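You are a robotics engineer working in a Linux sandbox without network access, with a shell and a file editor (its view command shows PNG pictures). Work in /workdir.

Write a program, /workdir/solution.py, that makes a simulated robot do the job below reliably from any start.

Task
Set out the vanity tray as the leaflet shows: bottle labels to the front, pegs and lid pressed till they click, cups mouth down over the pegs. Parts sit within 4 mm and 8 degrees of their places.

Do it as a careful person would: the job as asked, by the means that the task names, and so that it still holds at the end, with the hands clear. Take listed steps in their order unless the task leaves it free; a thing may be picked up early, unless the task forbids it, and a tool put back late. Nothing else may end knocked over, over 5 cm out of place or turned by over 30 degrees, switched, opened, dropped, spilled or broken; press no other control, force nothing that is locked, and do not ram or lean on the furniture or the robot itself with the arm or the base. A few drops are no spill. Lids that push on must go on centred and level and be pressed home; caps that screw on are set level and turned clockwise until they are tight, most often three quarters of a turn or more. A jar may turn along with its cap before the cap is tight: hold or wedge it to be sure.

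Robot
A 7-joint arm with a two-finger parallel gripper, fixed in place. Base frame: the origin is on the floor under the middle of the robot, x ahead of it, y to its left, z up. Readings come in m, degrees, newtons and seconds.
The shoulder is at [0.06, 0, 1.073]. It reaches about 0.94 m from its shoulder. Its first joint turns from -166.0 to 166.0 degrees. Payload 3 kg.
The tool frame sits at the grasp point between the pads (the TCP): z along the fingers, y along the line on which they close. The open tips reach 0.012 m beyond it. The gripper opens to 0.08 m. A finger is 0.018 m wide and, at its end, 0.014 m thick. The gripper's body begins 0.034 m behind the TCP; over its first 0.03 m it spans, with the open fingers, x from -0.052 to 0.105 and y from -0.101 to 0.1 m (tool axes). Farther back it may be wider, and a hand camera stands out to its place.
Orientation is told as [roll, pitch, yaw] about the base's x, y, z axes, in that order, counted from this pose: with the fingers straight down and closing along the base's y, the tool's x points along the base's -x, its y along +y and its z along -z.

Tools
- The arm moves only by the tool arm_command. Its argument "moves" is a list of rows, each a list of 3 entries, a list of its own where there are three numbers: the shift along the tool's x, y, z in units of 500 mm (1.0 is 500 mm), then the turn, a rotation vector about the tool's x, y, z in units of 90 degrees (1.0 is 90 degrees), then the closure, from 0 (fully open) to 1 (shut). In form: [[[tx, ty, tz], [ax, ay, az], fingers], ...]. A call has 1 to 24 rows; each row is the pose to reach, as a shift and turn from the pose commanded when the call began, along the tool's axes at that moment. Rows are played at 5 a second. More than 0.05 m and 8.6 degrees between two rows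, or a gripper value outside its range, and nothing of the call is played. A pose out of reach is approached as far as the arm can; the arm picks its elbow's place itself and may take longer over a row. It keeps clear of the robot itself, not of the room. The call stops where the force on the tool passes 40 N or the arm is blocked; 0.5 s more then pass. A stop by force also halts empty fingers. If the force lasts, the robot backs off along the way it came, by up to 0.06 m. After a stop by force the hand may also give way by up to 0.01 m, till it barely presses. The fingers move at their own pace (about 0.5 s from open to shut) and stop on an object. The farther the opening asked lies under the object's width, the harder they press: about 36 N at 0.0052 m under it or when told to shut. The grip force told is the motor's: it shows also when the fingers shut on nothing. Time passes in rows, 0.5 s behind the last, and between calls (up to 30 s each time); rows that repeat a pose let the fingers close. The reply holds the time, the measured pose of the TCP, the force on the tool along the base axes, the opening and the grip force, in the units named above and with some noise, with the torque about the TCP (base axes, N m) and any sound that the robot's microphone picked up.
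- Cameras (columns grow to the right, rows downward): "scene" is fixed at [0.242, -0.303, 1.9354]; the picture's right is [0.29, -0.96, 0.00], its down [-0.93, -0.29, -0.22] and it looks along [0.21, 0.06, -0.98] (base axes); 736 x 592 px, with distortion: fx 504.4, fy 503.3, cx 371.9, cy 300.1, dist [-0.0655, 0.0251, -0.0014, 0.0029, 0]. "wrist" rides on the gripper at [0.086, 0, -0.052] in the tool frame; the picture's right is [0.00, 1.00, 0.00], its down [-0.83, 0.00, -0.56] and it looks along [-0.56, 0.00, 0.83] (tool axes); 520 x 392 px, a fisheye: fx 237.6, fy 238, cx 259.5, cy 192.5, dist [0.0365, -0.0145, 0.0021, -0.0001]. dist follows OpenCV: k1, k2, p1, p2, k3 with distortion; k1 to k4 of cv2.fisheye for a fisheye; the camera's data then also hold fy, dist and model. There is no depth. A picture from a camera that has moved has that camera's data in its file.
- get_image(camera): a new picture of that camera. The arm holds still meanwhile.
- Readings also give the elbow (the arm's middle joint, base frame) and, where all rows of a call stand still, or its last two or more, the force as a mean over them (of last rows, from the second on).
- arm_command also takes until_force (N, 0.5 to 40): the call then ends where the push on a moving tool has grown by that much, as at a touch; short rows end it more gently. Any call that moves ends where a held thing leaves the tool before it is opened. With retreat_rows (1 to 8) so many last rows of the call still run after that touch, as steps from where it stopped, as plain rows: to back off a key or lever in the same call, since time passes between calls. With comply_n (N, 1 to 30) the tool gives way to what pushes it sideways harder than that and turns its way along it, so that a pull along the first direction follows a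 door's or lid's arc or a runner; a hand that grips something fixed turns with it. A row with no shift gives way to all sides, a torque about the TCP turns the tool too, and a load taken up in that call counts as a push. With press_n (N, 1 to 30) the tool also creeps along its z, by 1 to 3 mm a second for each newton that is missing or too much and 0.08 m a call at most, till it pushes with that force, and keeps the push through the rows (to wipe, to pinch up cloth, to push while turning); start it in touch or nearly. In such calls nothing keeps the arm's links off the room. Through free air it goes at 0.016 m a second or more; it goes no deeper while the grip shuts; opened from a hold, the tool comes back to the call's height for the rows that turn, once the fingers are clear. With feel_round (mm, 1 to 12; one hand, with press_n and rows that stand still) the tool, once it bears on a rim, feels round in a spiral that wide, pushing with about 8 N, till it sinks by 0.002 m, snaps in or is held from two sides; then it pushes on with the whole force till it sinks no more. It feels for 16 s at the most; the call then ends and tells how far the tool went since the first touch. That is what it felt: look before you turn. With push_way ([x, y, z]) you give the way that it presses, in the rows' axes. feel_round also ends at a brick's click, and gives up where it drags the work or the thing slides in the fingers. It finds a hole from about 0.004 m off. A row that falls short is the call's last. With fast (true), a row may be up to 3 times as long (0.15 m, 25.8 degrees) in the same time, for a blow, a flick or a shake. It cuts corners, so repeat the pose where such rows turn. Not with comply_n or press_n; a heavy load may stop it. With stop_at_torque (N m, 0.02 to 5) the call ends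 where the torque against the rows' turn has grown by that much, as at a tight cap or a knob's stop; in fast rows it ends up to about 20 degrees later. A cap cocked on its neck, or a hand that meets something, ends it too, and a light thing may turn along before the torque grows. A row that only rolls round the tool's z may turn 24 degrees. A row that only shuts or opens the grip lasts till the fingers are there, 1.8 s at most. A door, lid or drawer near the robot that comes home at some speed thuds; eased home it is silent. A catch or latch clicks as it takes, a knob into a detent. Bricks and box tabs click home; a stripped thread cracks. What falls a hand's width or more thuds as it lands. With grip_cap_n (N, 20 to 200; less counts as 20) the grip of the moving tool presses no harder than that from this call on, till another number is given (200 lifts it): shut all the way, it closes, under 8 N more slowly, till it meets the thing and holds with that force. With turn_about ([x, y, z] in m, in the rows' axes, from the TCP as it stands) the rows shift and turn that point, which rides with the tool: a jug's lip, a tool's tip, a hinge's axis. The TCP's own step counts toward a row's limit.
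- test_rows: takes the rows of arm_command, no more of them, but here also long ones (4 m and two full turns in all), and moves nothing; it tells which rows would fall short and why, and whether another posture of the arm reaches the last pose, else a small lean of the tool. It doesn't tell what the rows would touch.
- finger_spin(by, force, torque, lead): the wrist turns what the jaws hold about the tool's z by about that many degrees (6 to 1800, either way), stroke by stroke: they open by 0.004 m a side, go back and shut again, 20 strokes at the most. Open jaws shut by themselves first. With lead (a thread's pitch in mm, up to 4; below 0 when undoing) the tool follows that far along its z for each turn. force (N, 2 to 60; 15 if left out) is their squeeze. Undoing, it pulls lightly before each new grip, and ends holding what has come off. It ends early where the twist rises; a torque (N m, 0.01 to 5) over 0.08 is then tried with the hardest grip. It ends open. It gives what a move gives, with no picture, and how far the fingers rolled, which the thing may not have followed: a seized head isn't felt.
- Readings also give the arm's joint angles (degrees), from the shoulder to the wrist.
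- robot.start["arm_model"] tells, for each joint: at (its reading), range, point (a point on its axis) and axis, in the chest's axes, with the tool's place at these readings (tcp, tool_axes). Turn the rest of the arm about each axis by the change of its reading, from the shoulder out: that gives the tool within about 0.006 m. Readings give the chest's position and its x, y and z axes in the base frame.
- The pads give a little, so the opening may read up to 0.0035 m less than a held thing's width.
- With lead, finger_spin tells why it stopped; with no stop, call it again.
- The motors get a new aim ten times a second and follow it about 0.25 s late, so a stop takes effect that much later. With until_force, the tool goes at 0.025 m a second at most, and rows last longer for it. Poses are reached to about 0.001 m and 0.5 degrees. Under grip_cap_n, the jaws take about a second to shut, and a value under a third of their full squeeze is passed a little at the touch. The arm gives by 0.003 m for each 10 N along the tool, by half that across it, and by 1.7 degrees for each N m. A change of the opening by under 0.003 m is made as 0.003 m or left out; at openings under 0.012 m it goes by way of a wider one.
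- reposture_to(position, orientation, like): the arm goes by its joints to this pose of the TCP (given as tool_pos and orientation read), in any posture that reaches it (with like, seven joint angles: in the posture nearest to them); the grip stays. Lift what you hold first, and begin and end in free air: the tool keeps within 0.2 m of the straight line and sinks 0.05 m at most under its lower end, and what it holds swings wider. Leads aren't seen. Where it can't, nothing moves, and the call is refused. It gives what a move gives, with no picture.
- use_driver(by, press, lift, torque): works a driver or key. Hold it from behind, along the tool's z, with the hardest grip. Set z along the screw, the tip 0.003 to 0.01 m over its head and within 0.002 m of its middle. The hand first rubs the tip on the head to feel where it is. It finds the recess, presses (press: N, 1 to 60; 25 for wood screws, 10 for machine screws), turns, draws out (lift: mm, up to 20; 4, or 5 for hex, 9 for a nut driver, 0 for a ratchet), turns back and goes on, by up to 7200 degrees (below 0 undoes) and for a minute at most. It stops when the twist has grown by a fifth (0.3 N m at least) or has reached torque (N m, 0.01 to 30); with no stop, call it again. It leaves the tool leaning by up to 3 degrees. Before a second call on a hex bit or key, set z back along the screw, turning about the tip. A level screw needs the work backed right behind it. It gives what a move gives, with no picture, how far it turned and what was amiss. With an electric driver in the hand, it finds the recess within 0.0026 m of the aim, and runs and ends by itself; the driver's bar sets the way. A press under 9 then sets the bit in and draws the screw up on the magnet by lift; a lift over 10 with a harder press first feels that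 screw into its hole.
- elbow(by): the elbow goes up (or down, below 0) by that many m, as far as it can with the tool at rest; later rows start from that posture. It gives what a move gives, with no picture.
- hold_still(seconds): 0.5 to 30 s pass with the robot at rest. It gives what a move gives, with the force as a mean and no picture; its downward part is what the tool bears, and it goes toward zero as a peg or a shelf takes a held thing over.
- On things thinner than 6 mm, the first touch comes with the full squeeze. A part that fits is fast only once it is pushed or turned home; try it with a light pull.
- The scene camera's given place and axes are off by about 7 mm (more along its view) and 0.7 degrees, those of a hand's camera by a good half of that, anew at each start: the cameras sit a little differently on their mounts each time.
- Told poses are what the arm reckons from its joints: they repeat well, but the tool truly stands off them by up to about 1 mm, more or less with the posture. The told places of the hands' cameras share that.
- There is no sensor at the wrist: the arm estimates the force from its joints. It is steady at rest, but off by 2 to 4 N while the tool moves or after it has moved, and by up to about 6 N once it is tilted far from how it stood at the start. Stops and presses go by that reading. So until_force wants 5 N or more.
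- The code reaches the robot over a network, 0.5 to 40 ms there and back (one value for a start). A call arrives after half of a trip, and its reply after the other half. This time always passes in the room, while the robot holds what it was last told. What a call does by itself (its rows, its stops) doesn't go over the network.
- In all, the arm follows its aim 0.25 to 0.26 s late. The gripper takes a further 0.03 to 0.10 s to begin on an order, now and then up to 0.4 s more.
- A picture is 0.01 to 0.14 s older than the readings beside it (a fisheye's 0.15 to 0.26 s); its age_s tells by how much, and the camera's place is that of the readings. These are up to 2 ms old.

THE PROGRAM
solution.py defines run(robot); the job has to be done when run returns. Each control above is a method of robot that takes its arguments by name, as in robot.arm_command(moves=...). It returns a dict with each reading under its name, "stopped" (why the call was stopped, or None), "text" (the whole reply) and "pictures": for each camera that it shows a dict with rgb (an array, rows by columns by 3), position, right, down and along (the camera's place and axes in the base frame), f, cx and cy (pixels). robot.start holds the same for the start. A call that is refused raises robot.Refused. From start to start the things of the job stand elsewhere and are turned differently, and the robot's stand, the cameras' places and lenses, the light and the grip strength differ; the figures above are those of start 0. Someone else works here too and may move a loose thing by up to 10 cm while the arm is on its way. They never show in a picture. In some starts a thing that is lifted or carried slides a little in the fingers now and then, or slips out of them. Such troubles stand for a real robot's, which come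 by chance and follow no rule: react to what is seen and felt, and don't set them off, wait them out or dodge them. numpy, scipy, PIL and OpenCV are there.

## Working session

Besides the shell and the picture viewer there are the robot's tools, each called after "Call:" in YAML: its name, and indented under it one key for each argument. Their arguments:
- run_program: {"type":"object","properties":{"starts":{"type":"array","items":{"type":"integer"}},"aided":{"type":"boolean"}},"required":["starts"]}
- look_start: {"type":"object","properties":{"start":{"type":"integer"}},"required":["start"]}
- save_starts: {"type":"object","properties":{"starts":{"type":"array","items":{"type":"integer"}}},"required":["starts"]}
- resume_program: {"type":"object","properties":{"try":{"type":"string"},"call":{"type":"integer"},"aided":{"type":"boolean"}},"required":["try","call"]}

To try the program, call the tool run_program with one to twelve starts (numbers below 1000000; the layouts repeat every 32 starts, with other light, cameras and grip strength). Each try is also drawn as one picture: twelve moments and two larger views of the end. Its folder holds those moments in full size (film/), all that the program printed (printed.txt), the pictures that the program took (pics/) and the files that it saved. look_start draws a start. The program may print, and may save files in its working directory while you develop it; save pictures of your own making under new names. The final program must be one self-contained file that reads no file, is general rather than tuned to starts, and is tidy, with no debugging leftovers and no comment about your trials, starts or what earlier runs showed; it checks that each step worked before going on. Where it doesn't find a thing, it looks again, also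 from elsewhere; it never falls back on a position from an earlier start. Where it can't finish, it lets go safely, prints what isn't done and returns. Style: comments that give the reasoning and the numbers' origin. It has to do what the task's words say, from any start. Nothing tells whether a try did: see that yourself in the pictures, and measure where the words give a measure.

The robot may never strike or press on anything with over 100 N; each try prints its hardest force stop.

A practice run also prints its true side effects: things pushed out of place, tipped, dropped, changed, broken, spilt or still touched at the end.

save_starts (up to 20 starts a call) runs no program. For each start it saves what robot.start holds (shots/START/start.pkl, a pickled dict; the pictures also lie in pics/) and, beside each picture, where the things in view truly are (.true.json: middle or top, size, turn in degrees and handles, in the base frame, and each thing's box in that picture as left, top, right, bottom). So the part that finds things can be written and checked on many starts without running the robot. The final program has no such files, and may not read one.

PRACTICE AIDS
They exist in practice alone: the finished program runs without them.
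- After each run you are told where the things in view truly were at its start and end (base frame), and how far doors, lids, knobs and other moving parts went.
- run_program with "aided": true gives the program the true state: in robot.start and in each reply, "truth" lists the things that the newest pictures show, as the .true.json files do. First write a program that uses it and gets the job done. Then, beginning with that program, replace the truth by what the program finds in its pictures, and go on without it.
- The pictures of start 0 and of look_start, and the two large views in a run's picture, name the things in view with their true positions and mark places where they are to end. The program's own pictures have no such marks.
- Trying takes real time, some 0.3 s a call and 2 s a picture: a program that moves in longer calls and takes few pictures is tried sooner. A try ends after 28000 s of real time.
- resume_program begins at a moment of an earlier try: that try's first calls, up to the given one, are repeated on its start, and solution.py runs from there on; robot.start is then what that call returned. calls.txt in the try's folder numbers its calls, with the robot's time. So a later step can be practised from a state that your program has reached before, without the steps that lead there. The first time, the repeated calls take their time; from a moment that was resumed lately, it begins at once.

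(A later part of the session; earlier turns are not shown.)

```bash
cd /workdir; ls -la . src dev runs tmp | head -120; cat src/a_geom.py src/b_view.py
```

```text
.:
total 84
drwxr-xr-x  9 agent agent  4096 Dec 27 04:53 .
drwxr-xr-x 22 root  root   4096 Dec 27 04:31 ..
drwxr-xr-x  2 agent agent  4096 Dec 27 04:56 dev
drwxr-xr-x  2 agent agent  4096 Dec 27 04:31 pics
drwxr-xr-x  8 agent agent  4096 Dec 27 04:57 runs
drwxr-xr-x 24 agent agent  4096 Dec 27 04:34 shots
-rw-r--r--  1 agent agent 43844 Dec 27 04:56 solution.py
drwxr-xr-x  2 agent agent  4096 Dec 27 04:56 src
drwxr-xr-x  3 agent agent  4096 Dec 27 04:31 start0
drwxr-xr-x  2 agent agent  4096 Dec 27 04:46 tmp

dev:
total 56
drwxr-xr-x 2 agent agent 4096 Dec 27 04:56 .
drwxr-xr-x 9 agent agent 4096 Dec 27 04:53 ..
-rwxr-xr-x 1 agent agent  182 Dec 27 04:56 build.sh
-rw-r--r-- 1 agent agent 1791 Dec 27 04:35 cam.py
-rw-r--r-- 1 agent agent 2800 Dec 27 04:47 common.py
-rw-r--r-- 1 agent agent 4030 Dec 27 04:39 explore_lib.py
-rw-r--r-- 1 agent agent 1228 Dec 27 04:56 hook.py
-rw-r--r-- 1 agent agent  549 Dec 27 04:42 mont.py
-rw-r--r-- 1 agent agent  661 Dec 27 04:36 rect.py
-rw-r--r-- 1 agent agent  577 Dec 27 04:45 t1.py
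-rw-r--r-- 1 agent agent 3179 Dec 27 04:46 t2.py
-rw-r--r-- 1 agent agent 3053 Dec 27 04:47 t3.py
-rw-r--r-- 1 agent agent 1471 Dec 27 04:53 t4.py
-rw-r--r-- 1 agent agent  697 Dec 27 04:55 t5.py

runs:
total 32
drwxr-xr-x 8 agent agent 4096 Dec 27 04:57 .
drwxr-xr-x 9 agent agent 4096 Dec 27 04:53 ..
drwxr-xr-x 3 agent agent 4096 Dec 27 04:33 002_start1
drwxr-xr-x 4 agent agent 4096 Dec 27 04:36 004_start0
drwxr-xr-x 4 agent agent 4096 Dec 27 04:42 005_start0
drwxr-xr-x 4 agent agent 4096 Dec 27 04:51 006_start0
drwxr-xr-x 4 agent agent 4096 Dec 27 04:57 007_start0
drwxr-xr-x 4 agent agent 4096 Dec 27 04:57 007_start7

src:
total 68
drwxr-xr-x 2 agent agent 4096 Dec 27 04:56 .
drwxr-xr-x 9 agent agent 4096 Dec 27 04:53 ..
-rw-r--r-- 1 agent agent 8077 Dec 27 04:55 a_geom.py
-rw-r--r-- 1 agent agent 8471 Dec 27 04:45 b_view.py
-rw-r--r-- 1 agent agent 3037 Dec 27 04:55 c_parts.py
-rw-r--r-- 1 agent agent 4980 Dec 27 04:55 d_find.py
-rw-r--r-- 1 agent agent 9706 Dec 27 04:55 e_arm.py
-rw-r--r-- 1 agent agent 4811 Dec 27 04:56 f_plan.py
-rw-r--r-- 1 agent agent 3478 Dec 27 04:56 g_job.py
-rw-r--r-- 1 agent agent   56 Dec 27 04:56 z_run.py

tmp:
total 13516
drwxr-xr-x 2 agent agent    4096 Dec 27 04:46 .
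drwxr-xr-x 9 agent agent    4096 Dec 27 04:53 ..
-rw-r--r-- 1 agent agent 1813486 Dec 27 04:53 a.png
-rw-r--r-- 1 agent agent 2239359 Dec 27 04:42 b.png
-rw-r--r-- 1 agent agent     440 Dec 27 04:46 cal0.pkl
-rw-r--r-- 1 agent agent 2454384 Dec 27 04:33 m0.png
-rw-r--r-- 1 agent agent 2339529 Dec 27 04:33 m1.png
-rw-r--r-- 1 agent agent 2423412 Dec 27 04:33 m2.png
-rw-r--r-- 1 agent agent 2543664 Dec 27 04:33 m3.png
import itertools
from dataclasses import dataclass, field

import cv2
import numpy as np
from scipy.spatial import ConvexHull
from scipy.spatial.transform import Rotation

MM = 1e-3
DEG = np.pi / 180
UP = np.array([0.0, 0.0, 1.0])


# ----------------------------------------------------------------------------------------------
# Poses, as 4 x 4 matrices
# ----------------------------------------------------------------------------------------------

def pose(position=(0, 0, 0), axes=None):
    T = np.eye(4)
    T[:3, 3] = position
    if axes is not None:
        T[:3, :3] = axes
    return T


def rotation(vector):
    return cv2.Rodrigues(np.asarray(vector, float))[0]


def upright(x, y, z, yaw=0.0):
    return pose((x, y, z), rotation((0, 0, yaw)))


def inverse(T):
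    return pose(-T[:3, :3].T @ T[:3, 3], T[:3, :3].T)


def transform(T, points):
    return np.asarray(points) @ T[:3, :3].T + T[:3, 3]


def shifted(T, shift):
    return pose(T[:3, 3] + shift, T[:3, :3])


def nudged(T, step, frame):
    """T after a small shift and turn (six numbers) in the axes, and about the origin, of frame."""
    return frame @ pose(step[:3], rotation(step[3:6])) @ inverse(frame) @ T


def yaw_of(T):
    return np.arctan2(T[1, 0] - T[0, 1], T[0, 0] + T[1, 1])


def lean_of(T):
    return np.arccos(np.clip(T[2, 2], -1, 1))


def wrap(angle, period=2 * np.pi):
    return (angle + period / 2) % period - period / 2


def unit(vectors):
    return vectors / (np.linalg.norm(vectors, axis=-1, keepdims=True) + 1e-12)


def gap(A, B):
    """Distance and angle between two poses."""
    turn = Rotation.from_matrix(A[:3, :3].T @ B[:3, :3])
    return np.linalg.norm(A[:3, 3] - B[:3, 3]), turn.magnitude()


# ----------------------------------------------------------------------------------------------
# Shapes: convex solids (what hides and what collides) and edges (what a picture shows)
# ----------------------------------------------------------------------------------------------

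def circle(radius, z, x=0.0, y=0.0, sides=32):
    angle = np.arange(sides) * 2 * np.pi / sides
    return np.stack([x + radius * np.cos(angle), y + radius * np.sin(angle), np.full(sides, z)], 1)


def rectangle(length, width, z, x=0.0, y=0.0):
    signs = np.array([[-1, -1, 0], [1, -1, 0], [1, 1, 0], [-1, 1, 0]])
    return signs * [length / 2, width / 2, 0] + [x, y, z]


class Shape:
    """A thing's form. It is built in millimetres and kept in metres, with z up from its foot."""

    def __init__(self):
        self.solids = []                # (corners, face planes) of each convex piece
        self.points = np.zeros((0, 3))  # samples on its fixed edges ...
        self.tangents = np.zeros((0, 3))
        self.hollow = np.zeros(0, bool)  # ... and whether they rim a hollow, which looks darker
        self.cones = []                 # round walls, whose outline depends on the viewpoint

    def solid(self, *rings):
        corners = np.vstack(rings) * MM
        planes = np.unique(ConvexHull(corners).equations.round(6), axis=0)
        self.solids.append((corners, planes))
        return self

    def _edge(self, points, tangents, hollow):
        self.points = np.vstack([self.points, points * MM])
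        self.tangents = np.vstack([self.tangents, unit(tangents)])
        self.hollow = np.append(self.hollow, np.full(len(points), hollow))
        return self

    def line(self, a, b, hollow=False, spare=2.5, spacing=3.0):
        """A straight edge. Its ends are spared, since corners are rounded and blurred."""
        a, b = np.array(a, float), np.array(b, float)
        length = np.linalg.norm(b - a)
        if length <= 2 * spare:
            return self
        along = np.linspace(spare, length - spare, int(np.clip(length / spacing, 2, 30)))
        return self._edge(a + np.outer(along / length, b - a), np.tile(b - a, (len(along), 1)), hollow)

    def outline(self, corners, **style):
        for a, b in zip(corners, np.roll(corners, -1, 0)):
            self.line(a, b, **style)
        return self

    def ring(self, radius, z, x=0.0, y=0.0, hollow=False):
        points = circle(radius, z, x, y, int(np.clip(2.2 * radius, 16, 56)))
        return self._edge(points, np.cross(UP, points - [x, y, z]), hollow)

    def box(self, length, width, height, foot=0.0, spare=2.5):
        low, high = rectangle(length, width, foot), rectangle(length, width, height)
        for a, b in zip(low, high):
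            self.line(a, b, spare=spare)
        return self.solid(low, high).outline(low, spare=spare).outline(high, spare=spare)

    def lathe(self, profile, rings=()):
        """A turned body through the given (radius, height) pairs; rings are its visible creases."""
        for (r0, z0), (r1, z1) in zip(profile, profile[1:]):
            if z1 > z0:
                self.solid(circle(r0, z0, sides=20), circle(r1, z1, sides=20))
                if z1 - z0 > 6:
                    self.cones.append(np.array([r0, z0, r1, z1]) * MM)
        for radius, z in rings:
            self.ring(radius, z)
        return self

    def edges(self, eye):
        """Edge samples (points, tangents, hollow) as seen from eye, all in the shape's own frame."""
        points, tangents = [self.points], [self.tangents]
        bearing, reach = np.arctan2(eye[1], eye[0]), np.hypot(eye[0], eye[1])
        for r0, z0, r1, z1 in self.cones:
            # Sight lines graze a cone where cos(angle) = its radius at eye level / the eye's reach.
            level = r0 + (r1 - r0) * (eye[2] - z0) / (z1 - z0)
            if abs(level) < 0.95 * reach:
                share = np.linspace(0.08, 0.92, int(np.clip((z1 - z0) / (3 * MM), 3, 24)))[:, None]
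                for angle in bearing + np.arccos(level / reach) * np.array([-1, 1]):
                    out = np.array([np.cos(angle), np.sin(angle), 0])
                    a, b = r0 * out + z0 * UP, r1 * out + z1 * UP
                    points.append(a + share * (b - a))
                    tangents.append(np.tile(unit(b - a), (len(share), 1)))
        points = np.vstack(points)
        return points, np.vstack(tangents), np.pad(self.hollow, (0, len(points) - len(self.hollow)))

    def entry(self, starts, ends, grow):
        """The share of each segment at which it enters the shape, grown by so much (else inf)."""
        starts = np.broadcast_to(starts, ends.shape)
        span = ends - starts
        way = unit(span)
        first = np.full(len(ends), np.inf)
        for corners, planes in self.solids:
            middle = corners.mean(0)
            size = np.linalg.norm(corners - middle, axis=1).max() + abs(grow)
            to_middle = middle - starts
            passing = (to_middle ** 2).sum(1) - (to_middle * way).sum(1) ** 2
            near = np.flatnonzero(passing < size ** 2)
            if len(near):
                rate = span[near] @ planes[:, :3].T
                room = grow - planes[:, 3] - starts[near] @ planes[:, :3].T
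                cut = room / np.where(rate == 0, 1e-12, rate)
                enter = np.maximum(np.where(rate < 0, cut, 0).max(1), 0)
                leave = np.minimum(np.where(rate >= 0, cut, 1).min(1), 1)
                first[near] = np.minimum(first[near], np.where(enter < leave, enter, np.inf))
        return first

    def hides(self, eye, points, grow):
        return np.isfinite(self.entry(eye, points, grow))

    def corners(self):
        return np.vstack([corners for corners, _ in self.solids])

    def skin(self, spacing):
        """Points all over the surface, about so far apart."""
        points = []
        for corners, _ in self.solids:
            for a, b, c in corners[ConvexHull(corners).simplices]:
                n = int(max(np.linalg.norm([a - b, b - c, c - a], axis=1)) / spacing) + 1
                i, j = np.array([(i, j) for i in range(n + 1) for j in range(n + 1 - i)]).T / n
                points.append(a + np.outer(i, b - a) + np.outer(j, c - a))
        points = np.vstack([self.corners()] + points)
        return points[np.unique(np.round(points / spacing), axis=0, return_index=True)[1]]


# ----------------------------------------------------------------------------------------------
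# Pictures, and fitting shapes to their edges
# ----------------------------------------------------------------------------------------------

class View:
    """One picture with its lens and its camera's pose."""

    def __init__(self, picture):
        self.rgb = picture["rgb"].astype(np.float32)
        self.smooth = cv2.GaussianBlur(self.rgb, (0, 0), 0.6)
        axes = np.array([picture["right"], picture["down"], picture["along"]], float).T
        self.told = pose(picture["position"], Rotation.from_matrix(axes).as_matrix())
        self.camera = self.told         # the true pose, once the mount's error is known
        self.focal = np.array([picture["f"], picture.get("fy", picture["f"])])
        self.centre = np.array([picture["cx"], picture["cy"]])
        self.lens = picture["dist"]
        self.fisheye = picture["model"] == "fisheye"
        self.tool = None                # a hand picture: where the tool was ...
        self.own = []                   # ... and the (shape, pose) pairs of the robot in the way

    @property
    def eye(self):
        return self.camera[:3, 3]

    def pixels(self, local):
        """Pixels of points given in the camera's frame, and whether they are in the picture."""
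        x, y, z = local[..., 0], local[..., 1], local[..., 2]
        off_axis = np.sqrt(x * x + y * y) + 1e-9
        angle = np.arctan2(off_axis, z)
        if self.fisheye:
            k, a2 = self.lens, angle * angle
            scale = angle * (1 + a2 * (k[0] + a2 * (k[1] + a2 * (k[2] + a2 * k[3])))) / off_axis
            u, v = x * scale, y * scale
        else:
            k1, k2, p1, p2, k3 = self.lens
            x, y = x / np.maximum(z, 0.01), y / np.maximum(z, 0.01)
            r2 = x * x + y * y
            scale = 1 + r2 * (k1 + r2 * (k2 + r2 * k3))
            u = x * scale + 2 * p1 * x * y + p2 * (r2 + 2 * x * x)
            v = y * scale + 2 * p2 * x * y + p1 * (r2 + 2 * y * y)
        u, v = u * self.focal[0] + self.centre[0], v * self.focal[1] + self.centre[1]
        rows, columns = self.rgb.shape[:2]
        # The fisheye's picture is a disc that goes black a little beyond 59 degrees.
        inside = (u > 3) & (v > 3) & (u < columns - 4) & (v < rows - 4) & (angle < 59 * DEG)
        return np.stack([u, v], -1), inside

    def project(self, points):
        return self.pixels(transform(inverse(self.camera), points))

    def sample(self, pixels, image=None, method=cv2.INTER_LINEAR):
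        image = self.smooth if image is None else image
        if pixels.size == 0:
            return np.zeros(pixels.shape[:-1] + image.shape[2:], np.float32)
        grid = pixels.reshape(len(pixels), -1, 2).astype(np.float32)
        values = cv2.remap(image, grid, None, method, borderMode=cv2.BORDER_REPLICATE)
        return values.reshape(pixels.shape[:-1] + image.shape[2:])

    def clear(self, points, others=()):
        """Which points are in the picture with neither the robot nor the other things before them."""
        seen = self.project(points)[1]
        for shape, T, grow in [(s, T, 2 * MM) for s, T in self.own] + [(s, T, MM) for s, T in others]:
            back, index = inverse(T), np.flatnonzero(seen)
            seen[index] = ~shape.hides(transform(back, self.eye), transform(back, points[index]), grow)
        return seen

    def visible_edges(self, shape, T, others=()):
        """The shape's edge samples that show: own points, pixels, normals in the picture, hollow."""
        eye = transform(inverse(T), self.eye)
        points, tangents, hollow = shape.edges(eye)
        keep = ~shape.hides(eye, points, -0.4 * MM)
        keep[keep] = self.clear(transform(T, points[keep]), others)
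        points, tangents, hollow = points[keep], tangents[keep], hollow[keep]
        pixels = self.project(transform(T, points))[0]
        along = unit(self.project(transform(T, points + 0.5 * MM * tangents))[0] - pixels)
        # Rims run anticlockwise seen from above, so this normal points out of the hollow.
        return points, pixels, along[:, ::-1] * [-1, 1], hollow

    def steps(self, pixels, normals, hollow, reach):
        """Seeks a step in colour within reach of each pixel, along its normal: (offset, strength).

        Strength runs from 0 (no more than grain) to 1 (a clear edge)."""
        across = np.arange(-reach - 1, reach + 1.01, 0.5)
        along = normals[:, ::-1] * [1, -1]
        grid = (pixels[:, None, None] + across[:, None, None] * normals[:, None, None]
                + np.array([-1.5, 0, 1.5])[:, None] * along[:, None, None])
        profile = self.sample(grid, method=cv2.INTER_CUBIC).mean(2)
        slope = profile[:, 2:] - profile[:, :-2]
        size = np.where(hollow[:, None], slope.mean(2), np.sqrt((slope ** 2).mean(2)))
        before, middle, after = size[:, :-2], size[:, 1:-1], size[:, 2:]
        places = across[2:-2]
        merit = np.sqrt(np.maximum(middle, 0)) * np.exp(-0.5 * (places / reach) ** 2)
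        merit *= (middle >= before) & (middle > after)
        best = (np.arange(len(pixels)), merit.argmax(1))
        bend = np.minimum(before[best] - 2 * middle[best] + after[best], -1e-6)
        offset = places[best[1]] + np.clip(0.25 * (before[best] - after[best]) / bend, -0.25, 0.25)
        # The grain makes slopes of up to about 1.5 grey levels a pixel.
        strength = np.clip((middle[best] - 1.5) / 4, 0, 1) * (merit[best] > 0)
        return offset, strength


@dataclass
class Fit:
    step: np.ndarray      # the numbers that were sought
    spread: np.ndarray    # their standard deviations
    support: float        # the share of the visible edges that the pictures confirm
    count: int            # the number of visible edge samples


def fit_edges(shape, placing, sigma, reaches, others=()):
    """Finds the numbers that lay the shape's edges on those in the pictures.

    placing(numbers) gives a (view, camera pose, shape pose) for each picture; sigma tells how far
    each number may be from zero; reaches are the search widths in pixels, one for each round."""
    sigma = np.array(sigma, float)
    free = np.flatnonzero(sigma > 0)
    step = np.zeros(len(sigma))
    for reach in reaches:
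        matches, strengths = [], []
        for view, camera, T in placing(step):
            # Seen from a camera that has moved, the shape is as if it had moved the other way.
            points, pixels, normals, hollow = view.visible_edges(
                shape, view.camera @ inverse(camera) @ T, others)
            offset, strength = view.steps(pixels, normals, hollow, reach)
            matches.append((points, normals, (pixels * normals).sum(1) + offset))
            strengths.append(strength)
        strength = np.concatenate(strengths)

        def misses(numbers):
            return np.concatenate([
                (view.pixels(transform(inverse(camera) @ T, points))[0] * normals).sum(1) - found
                for (view, camera, T), (points, normals, found) in zip(placing(numbers), matches)])

        miss = misses(step)
        probes = np.diag(0.01 * sigma)[free]
        jacobian = np.stack([(misses(step + probe) - miss) / 0.01 for probe in probes], 1)
        change = np.zeros(len(free))
        for width in np.geomspace(0.6 * reach, max(0.2 * reach, 0.45), 6):
            weight = strength / (1 + ((miss + jacobian @ change) / width) ** 2) ** 2
            # Neighbouring samples err alike, so each counts as if it were 1 pixel uncertain.
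            normal = jacobian.T @ (jacobian * weight[:, None]) + np.eye(len(free))
            change = -np.linalg.solve(normal, jacobian.T @ (weight * miss) + step[free] / sigma[free])
        step[free] += change * sigma[free]
    spread = np.zeros(len(sigma))
    spread[free] = np.sqrt(np.diag(np.linalg.inv(normal))) * sigma[free]
    agree = strength * (np.abs(miss + jacobian @ change) < 0.8)
    return Fit(step, spread, agree.sum() / max(len(agree), 1), len(agree))


def fit_pose(shape, T, views, sigma, reaches, others=(), frame=None):
    """Refines a shape's pose; sigma is for shifts and turns in frame (else level, at its foot)."""
    frame = pose(T[:3, 3]) if frame is None else frame

    def placing(step):
        moved = nudged(T, step, frame)
        return [(view, view.camera, moved) for view in views]

    fit = fit_edges(shape, placing, sigma, reaches, others)
    return nudged(T, fit.step, frame), fit
```

```bash
cd /workdir; cat src/c_parts.py src/d_find.py src/e_arm.py
```

```text
# ----------------------------------------------------------------------------------------------
# The set. Sizes (mm) and colours were measured on the parts; fronts are towards their own -y.
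# ----------------------------------------------------------------------------------------------

COUNTER = 0.74          # the counter's nominal height; the calibration measures it anew
TRAY_TOP, TRAY_FLOOR = 20, 10
CADDY_TOP = 62
PEG_X = (93.8, 174.4)
BOTTLE_X = (-84.1, -39.1, 5.9, 50.9)
BACK_ROW, FRONT_ROW, SLOT = 40.1, -49.7, (144.1, -54.6)
# The caddy's cells: x, y, length, width.
CELLS = {"yellow carton": (-22.7, -13, 42, 18.5), "pink carton": (22.7, -13, 42, 18.5),
         "teal kit": (-31, 12.5, 28, 19.3), "comb": (0, 12.5, 28, 15.5),
         "orange kit": (31, 12.5, 28, 19.3)}


def tray_shape():
    shape = Shape().solid(rectangle(440, 180, 0), rectangle(440, 180, TRAY_TOP))
    shape.outline(rectangle(438, 179, TRAY_TOP - 0.7), spare=12, spacing=12)
    rounds = [(30, -174, BACK_ROW), (25, 22.9, BACK_ROW)] + [(38.6, x, BACK_ROW) for x in PEG_X]
    for radius, x, y in rounds + [(15, x, FRONT_ROW) for x in BOTTLE_X]:
        shape.ring(radius, TRAY_TOP, x, y, hollow=True)
    for length, width, x, y in [(102.2, 60.2, -74, BACK_ROW), (84.2, 58.2, -164, FRONT_ROW),
                                (62, 4.7, *SLOT)]:
        shape.outline(rectangle(length, width, TRAY_TOP, x, y), hollow=True, spacing=4)
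    return shape


def caddy_shape():
    shape = Shape().box(98.4, 56.6, CADDY_TOP)      # as it looks: its edges are rounded
    for x, y, length, width in CELLS.values():
        shape.outline(rectangle(length, width, CADDY_TOP, x, y), hollow=True)
    return shape


def rack_shape():
    shape = Shape().box(309, 49, 35, spare=5)
    for x in (-45, 12):                             # two cells that stay empty
        shape.outline(rectangle(41.5, 17.5, 35, x), hollow=True)
    return shape


def leaflet_shape():
    face = np.array([[-216, 0, 2], [216, 0, 2], [216, 157, 274], [-216, 157, 274]])
    return Shape().solid(face, face[:2] + [0, 160, 0]).outline(face, spacing=12)


def dispenser_shape():
    shape = Shape().lathe([(28.8, 0), (28.8, 115), (25, 127), (16, 138), (16, 152.5), (4, 152.5),
                           (4, 179), (11.7, 179), (11.7, 189.5)],
                          [(28.8, 1), (16, 152.5), (11.7, 179), (11.7, 189.5)])
    shape.solid(rectangle(6, 27, 183, y=-23), rectangle(6, 27, 188, y=-23))     # the spout
    for x in (-3, 3):
        shape.line((x, -12, 186.5), (x, -35, 186.5), spacing=1.5)
    return shape


@dataclass(eq=False)
class Kind:
    """What all parts of one sort share."""
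    shape: Shape
    period: float           # the turn after which it looks the same; 0 if it is round
    colour: tuple           # log(R/G), log(B/G) and log(brightness), all against the counter
    core: list              # inner points (mm) at which that colour shows from any side
    holds: list = field(default_factory=list)


TRAY = Kind(tray_shape(), 360 * DEG, None, [])


# ----------------------------------------------------------------------------------------------
# Finding things
# ----------------------------------------------------------------------------------------------

class Search:
    """Seeks upright things on a patch of the counter.

    The pictures are laid on level planes. On the plane at the height of a thing's top, that top
    shows in its true form and in the same place in all of them, while everything else blurs."""

    def __init__(self, views, frame, size, cell, others=()):
        self.views, self.frame, self.cell, self.others = views, frame, cell, list(others)
        x, y = (np.arange(-side / 2, side / 2, cell) for side in size)
        self.grid = np.stack(np.meshgrid(x, y, 0.0), -1)[:, :, 0]
        self.planes = {}

    def plane(self, height):
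        """At this height (mm): the edges, as doubled directions, and each view's colours and weight."""
        if height not in self.planes:
            points = transform(self.frame, self.grid + height * MM * UP)
            edges, total, layers = 0, 0, []
            for view in self.views:
                sparse = points[1::3, 1::3]
                clear = view.clear(sparse.reshape(-1, 3), self.others).reshape(sparse.shape[:2])
                if not clear.any():
                    continue
                distance = np.linalg.norm(sparse - view.eye, axis=2)
                # A picture counts by the pixels that it spends on the place.
                weight = clear * (view.eye[2] - sparse[..., 2]).clip(0) / distance ** 3
                weight = cv2.resize(weight.astype(np.float32), points.shape[1::-1])
                blur = 0.35 * self.cell * view.focal[0] / max(distance[clear].min(), 0.1)
                image = cv2.GaussianBlur(view.rgb, (0, 0), max(blur, 0.6))
                laid = view.sample(view.project(points)[0], image)
                slope = cv2.Sobel(laid, -1, 1, 0) / 8 + 1j * cv2.Sobel(laid, -1, 0, 1) / 8
                doubled = (slope ** 2).mean(2)
                edges = edges + weight * doubled / (np.abs(doubled) + 5.0)  # 5: the grain's level
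                total = total + weight
                layers.append((laid, weight, view))
            total = total + np.full(points.shape[:2], 0.5, np.float32)
            self.planes[height] = edges / total, [(a, w / total, v) for a, w, v in layers]
        return self.planes[height]

    def candidates(self, kind, count, yaws=None, foot=0):
        """The likeliest poses of a thing of this kind, best first."""
        shape = kind.shape
        crown = np.flatnonzero(~shape.hides(0.4 * UP, shape.points, -0.4 * MM)
                               & (np.abs(shape.tangents[:, 2]) < 0.1))
        crown = crown[::len(crown) // 90 + 1]
        points, tangents = shape.points[crown], shape.tangents[crown]
        core = np.reshape(kind.core, (-1, 3)) * MM
        size = np.linalg.norm(points[:, :2], axis=1).max()
        if yaws is None:
            yaws = np.arange(0, kind.period, 1.5 * self.cell / size) if kind.period else [0.0]
        pad = int(size / self.cell) + 3
        rows, columns = self.grid.shape[:2]

        def padded(image):
            return np.pad(cv2.GaussianBlur(image.astype(np.float32), (0, 0), 0.7), pad)

        def window(image, point):
            column, row = np.rint(point[:2] / self.cell).astype(int) + pad
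            return image[row:row + rows, column:column + columns]

        def levels(samples):
            return [foot + 2 * round(z / (2 * MM)) for z in samples[:, 2]]

        edge_levels, core_levels = levels(points), levels(core)
        edges = {z: (padded(self.plane(z)[0].real), padded(self.plane(z)[0].imag))
                 for z in set(edge_levels)}
        colours = {z: padded(sum((weight * likeness(laid, view, kind.colour)
                                  for laid, weight, view in self.plane(z)[1]),
                                 np.zeros((rows, columns)))) for z in set(core_levels)}
        best, best_yaw = np.full((rows, columns), -1.0, np.float32), np.zeros((rows, columns))
        for yaw in yaws:
            turn = rotation(yaw * UP)
            score = np.zeros((rows, columns), np.float32)
            for point, (x, y, _), z in zip(points @ turn.T, tangents @ turn.T, edge_levels):
                for image, factor in zip(edges[z], (y * y - x * x, -2 * x * y)):
                    cv2.scaleAdd(window(image, point), factor / len(points), score, score)
            if len(core):
                score *= sum(window(colours[z], point)
                             for point, z in zip(core @ turn.T, core_levels)) / len(core)
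            best_yaw[score > best] = yaw
            best = np.maximum(best, score)
        peaks = np.argwhere((best == cv2.dilate(best, np.ones((7, 7), np.uint8))) & (best > 0.01))
        peaks = sorted(map(tuple, peaks), key=lambda at: -best[at])[:count]
        return [self.frame @ upright(*self.grid[at][:2], foot * MM, best_yaw[at]) for at in peaks]


# ----------------------------------------------------------------------------------------------
# The arm
# ----------------------------------------------------------------------------------------------

FINGERS_DOWN = np.diag([-1.0, 1.0, -1.0])   # the tool's axes at orientation [0, 0, 0]
FULL_OPENING = 0.08


class Trouble(Exception):
    """A step did not go as planned; whoever asked for it looks again and tries anew."""


def tool_axes(yaw, tilt=0.0, roll=0.0):
    """Fingers down, then tilted so that the hand leans to its camera's side, then turned by yaw."""
    return Rotation.from_euler("xyz", [roll, -tilt, yaw]).as_matrix() @ FINGERS_DOWN


def tool_angles(T):
    roll, pitch, yaw = Rotation.from_matrix(T[:3, :3] @ FINGERS_DOWN).as_euler("xyz")
    return np.array([yaw, -pitch, roll])


def finger_shape(opening):
    """Both fingers in the tool frame: pads with straight backs, on links that slant outwards."""
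    shape, half = Shape(), opening / MM / 2
    for side in (-1, 1):
        def section(inner, outer, z, width=18.0):
            return rectangle(width, outer - inner, z, y=side * (half + (inner + outer) / 2))
        shape.solid(section(0, 14, 12), section(0, 15, -7))
        shape.solid(section(0, 15, -7), section(12, 26, -22, 21))
        shape.solid(section(12, 26, -22, 21), section(12, 26, -34, 21))
    return shape


def hand_shape(spare=0.0):
    """The hand without its fingers in the tool frame, larger by spare (mm) on all sides."""
    def section(x0, x1, width, z):
        return rectangle(x1 - x0 + 2 * spare, width + 2 * spare, z + spare, x=(x0 + x1) / 2)
    shape = Shape()
    shape.solid(section(-21, 21, 204, -34), section(-32, 32, 204, -100))    # body
    shape.solid(section(-52, 0, 36, -45), section(-52, 0, 36, -100))        # box on its back
    shape.solid(section(66, 108, 36, -38), section(66, 108, 36, -90))       # camera
    shape.solid(section(20, 80, 24, -62), section(20, 80, 24, -100))        # its bracket
    shape.solid(section(-45, 45, 200, -100), section(-45, 45, 200, -150))   # flange, grip, cable
    return shape.solid(circle(46 + spare, -150, sides=12), circle(46 + spare, -290, sides=12))


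# What of the hand its own camera sees: the underside of the body.
PALM = Shape().solid(rectangle(46, 204, -34), rectangle(50, 204, -60))


class Chain:
    """The arm's kinematics, for many poses at once, with the elbow straight up (joint 3 at zero)."""

    def __init__(self, start):
        model, chest = start["arm_model"], np.array(start["chest position"])
        self.at = np.radians(model["at"])
        self.low, self.high = np.radians(model["range"]).T
        self.points = np.array(model["point"]) + chest
        self.axes = unit(np.array(model["axis"], float))
        self.tool = pose(np.array(model["tcp"]) + chest, np.array(model["tool_axes"]).T)
        self.shoulder = self.points[1]

    def forward(self, joints):
        """Tool positions and axes, and a point on each joint's axis with its direction."""
        R, t = np.tile(np.eye(3), (len(joints), 1, 1)), np.zeros((len(joints), 3))
        points, axes = [], []
        for point, axis, angle in zip(self.points, self.axes, (joints - self.at).T):
            points.append(R @ point + t)
            axes.append(R @ axis)
            R = R @ Rotation.from_rotvec(np.outer(angle, axis)).as_matrix()
            t = points[-1] - R @ point
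        return R @ self.tool[:3, 3] + t, R @ self.tool[:3, :3], np.stack(points, 1), np.stack(axes, 1)

    def polar(self, positions):
        x, y = (positions[..., i] - self.shoulder[i] for i in (0, 1))
        return np.arctan2(y, x), np.hypot(x, y)

    def solve(self, tools):
        """Joint angles for these tool poses, and which of them are reached with room to spare."""
        bearing = self.polar(tools[:, :3, 3])[0]
        joints = np.tile(np.radians([0, 20, 0, 110, 0, 50, 0.0]), (len(tools), 1))
        joints[:, 0] = bearing
        joints[:, 6] = bearing - np.arctan2(-tools[:, 0, 1], tools[:, 1, 1])
        miss, busy = np.zeros(len(tools)), np.arange(len(tools))
        for _ in range(30):
            position, R, points, axes = self.forward(joints[busy])
            turn = Rotation.from_matrix(tools[busy, :3, :3] @ R.transpose(0, 2, 1)).as_rotvec()
            error = np.hstack([tools[busy, :3, 3] - position, 0.3 * turn])
            miss[busy] = np.linalg.norm(error, axis=1)
            J = np.concatenate([np.cross(axes, position[:, None] - points), 0.3 * axes], 2)
            J[:, 2] = 0
            damped = J.transpose(0, 2, 1) @ J + 4e-4 * np.eye(6)
            step = (J @ np.linalg.solve(damped, error[..., None]))[..., 0]
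            joints[busy] += step / np.maximum(1, np.abs(step).max(1) / 0.4)[:, None]
            joints[busy, 3] = joints[busy, 3].clip(30 * DEG, None)  # short of a stretched elbow
            busy = busy[miss[busy] > 0.3 * MM]
            if not len(busy):
                break
        middle = (self.low + self.high) / 2
        joints = middle + wrap(joints - middle)
        room = np.minimum(joints - self.low, self.high - joints)
        # The elbow stays bent by 10 degrees more than at full stretch, and the wrist off its
        # straight position (joint 6 at zero), round which joint 5 would have to whirl.
        return joints, ((miss < MM) & (room.min(1) > 4 * DEG) & (room[:, 6] > 10 * DEG)
                        & (joints[:, 3] > 37 * DEG) & (joints[:, 5] > 8 * DEG))

    def wrist_points(self, joints):
        """Points on the underside of the wrist housing and the forearm, taken as a row of balls."""
        _, _, points, axes = self.forward(joints)
        ball = np.vstack([circle(np.cos(a), -np.sin(a), sides=n)
                          for a, n in ((0, 12), (0.6, 10), (1.1, 6), (np.pi / 2, 1))])
        # How far back along the forearm, how far to its side, and the radius (m).
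        balls = [(0, 0, 0.062), (0, 0.07, 0.066), (0.07, 0.08, 0.056), (0.14, 0.06, 0.056),
                 (0.2, 0.02, 0.068), (0.28, 0, 0.068)]
        return np.concatenate([(points[:, 5] - back * axes[:, 4] + side * axes[:, 5])[:, None]
                               + radius * ball for back, side, radius in balls], 1)


class Arm:
    """Moves the tool through poses given in the base frame, and takes the hand's pictures."""

    def __init__(self, robot):
        self.robot = robot
        self.chain = Chain(robot.start)
        self.state = robot.start
        self.closure = float(np.clip(1 - self.width / FULL_OPENING, 0, 1))
        self.mount = inverse(self.tool) @ View(robot.start["pictures"]["wrist"]).told
        self.mount_error = np.eye(4)    # from the told camera to the true one

    @property
    def tool(self):
        roll, pitch, yaw = np.radians(self.state["orientation"])
        return pose(self.state["tool_pos"], tool_axes(yaw, -pitch, roll))

    @property
    def joints(self):
        return np.radians(self.state["joint angles"])

    @property
    def width(self):
        return self.state["width"]

    def look(self):
        view = View(self.robot.get_image(camera="wrist")["pictures"]["wrist"])
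        view.camera = view.told @ self.mount_error
        view.tool = view.told @ inverse(self.mount)
        view.own = [(PALM, view.tool), (finger_shape(self.width), view.tool)]
        return view

    def command(self, rows, **options):
        self.state = self.robot.arm_command(
            moves=[[list(map(float, row[:3] / 0.5)), list(map(float, row[3:] / (90 * DEG))),
                    self.closure] for row in rows], **options)
        return self.state

    def follow(self, poses, stride=0.045, **options):
        """Goes straight from pose to pose; tells whether it got to the last one unstopped."""
        path, last = [], self.tool
        for T in poses:
            distance, angle = gap(last, T)
            count = int(max(distance / stride, angle / (8.1 * DEG))) + 1
            turn = Rotation.from_matrix(last[:3, :3].T @ T[:3, :3]).as_rotvec()
            path += [pose(last[:3, 3] + share * (T[:3, 3] - last[:3, 3]),
                          last[:3, :3] @ rotation(share * turn))
                     for share in np.arange(1, count + 1) / count]
            last = T
        path.append(last)   # a still row, so that the next picture, which is old, shows no motion
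        for first in range(0, len(path), 24):
            # Rows count from the commanded pose. Counting them from the measured one instead
            # also takes out what the last move fell short by.
            steps = [inverse(self.tool) @ T for T in path[first:first + 24]]
            self.command([np.append(T[:3, 3], Rotation.from_matrix(T[:3, :3]).as_rotvec())
                          for T in steps], **options)
            distance, angle = gap(self.tool, path[first:first + 24][-1])
            if self.state["stopped"] or distance > 8 * MM or angle > 3 * DEG:
                return False
        return True

    def set_opening(self, opening, **options):
        self.closure = float(np.clip(1 - opening / FULL_OPENING, 0, 1))
        self.command([np.zeros(6)] * 2, **options)

    def tidy_elbow(self):
        """Brings the arm back to the posture that the plans assume, if it has drifted from it."""
        joints, reached = self.chain.solve(self.tool[None])
        if reached[0] and np.abs(joints[0] - self.joints).max() > 20 * DEG:
            try:
                self.state = self.robot.reposture_to(
                    position=self.state["tool_pos"], orientation=self.state["orientation"],
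                    like=np.degrees(joints[0]).tolist())
            except self.robot.Refused:
                pass    # the posture that it has reaches this pose as well
```

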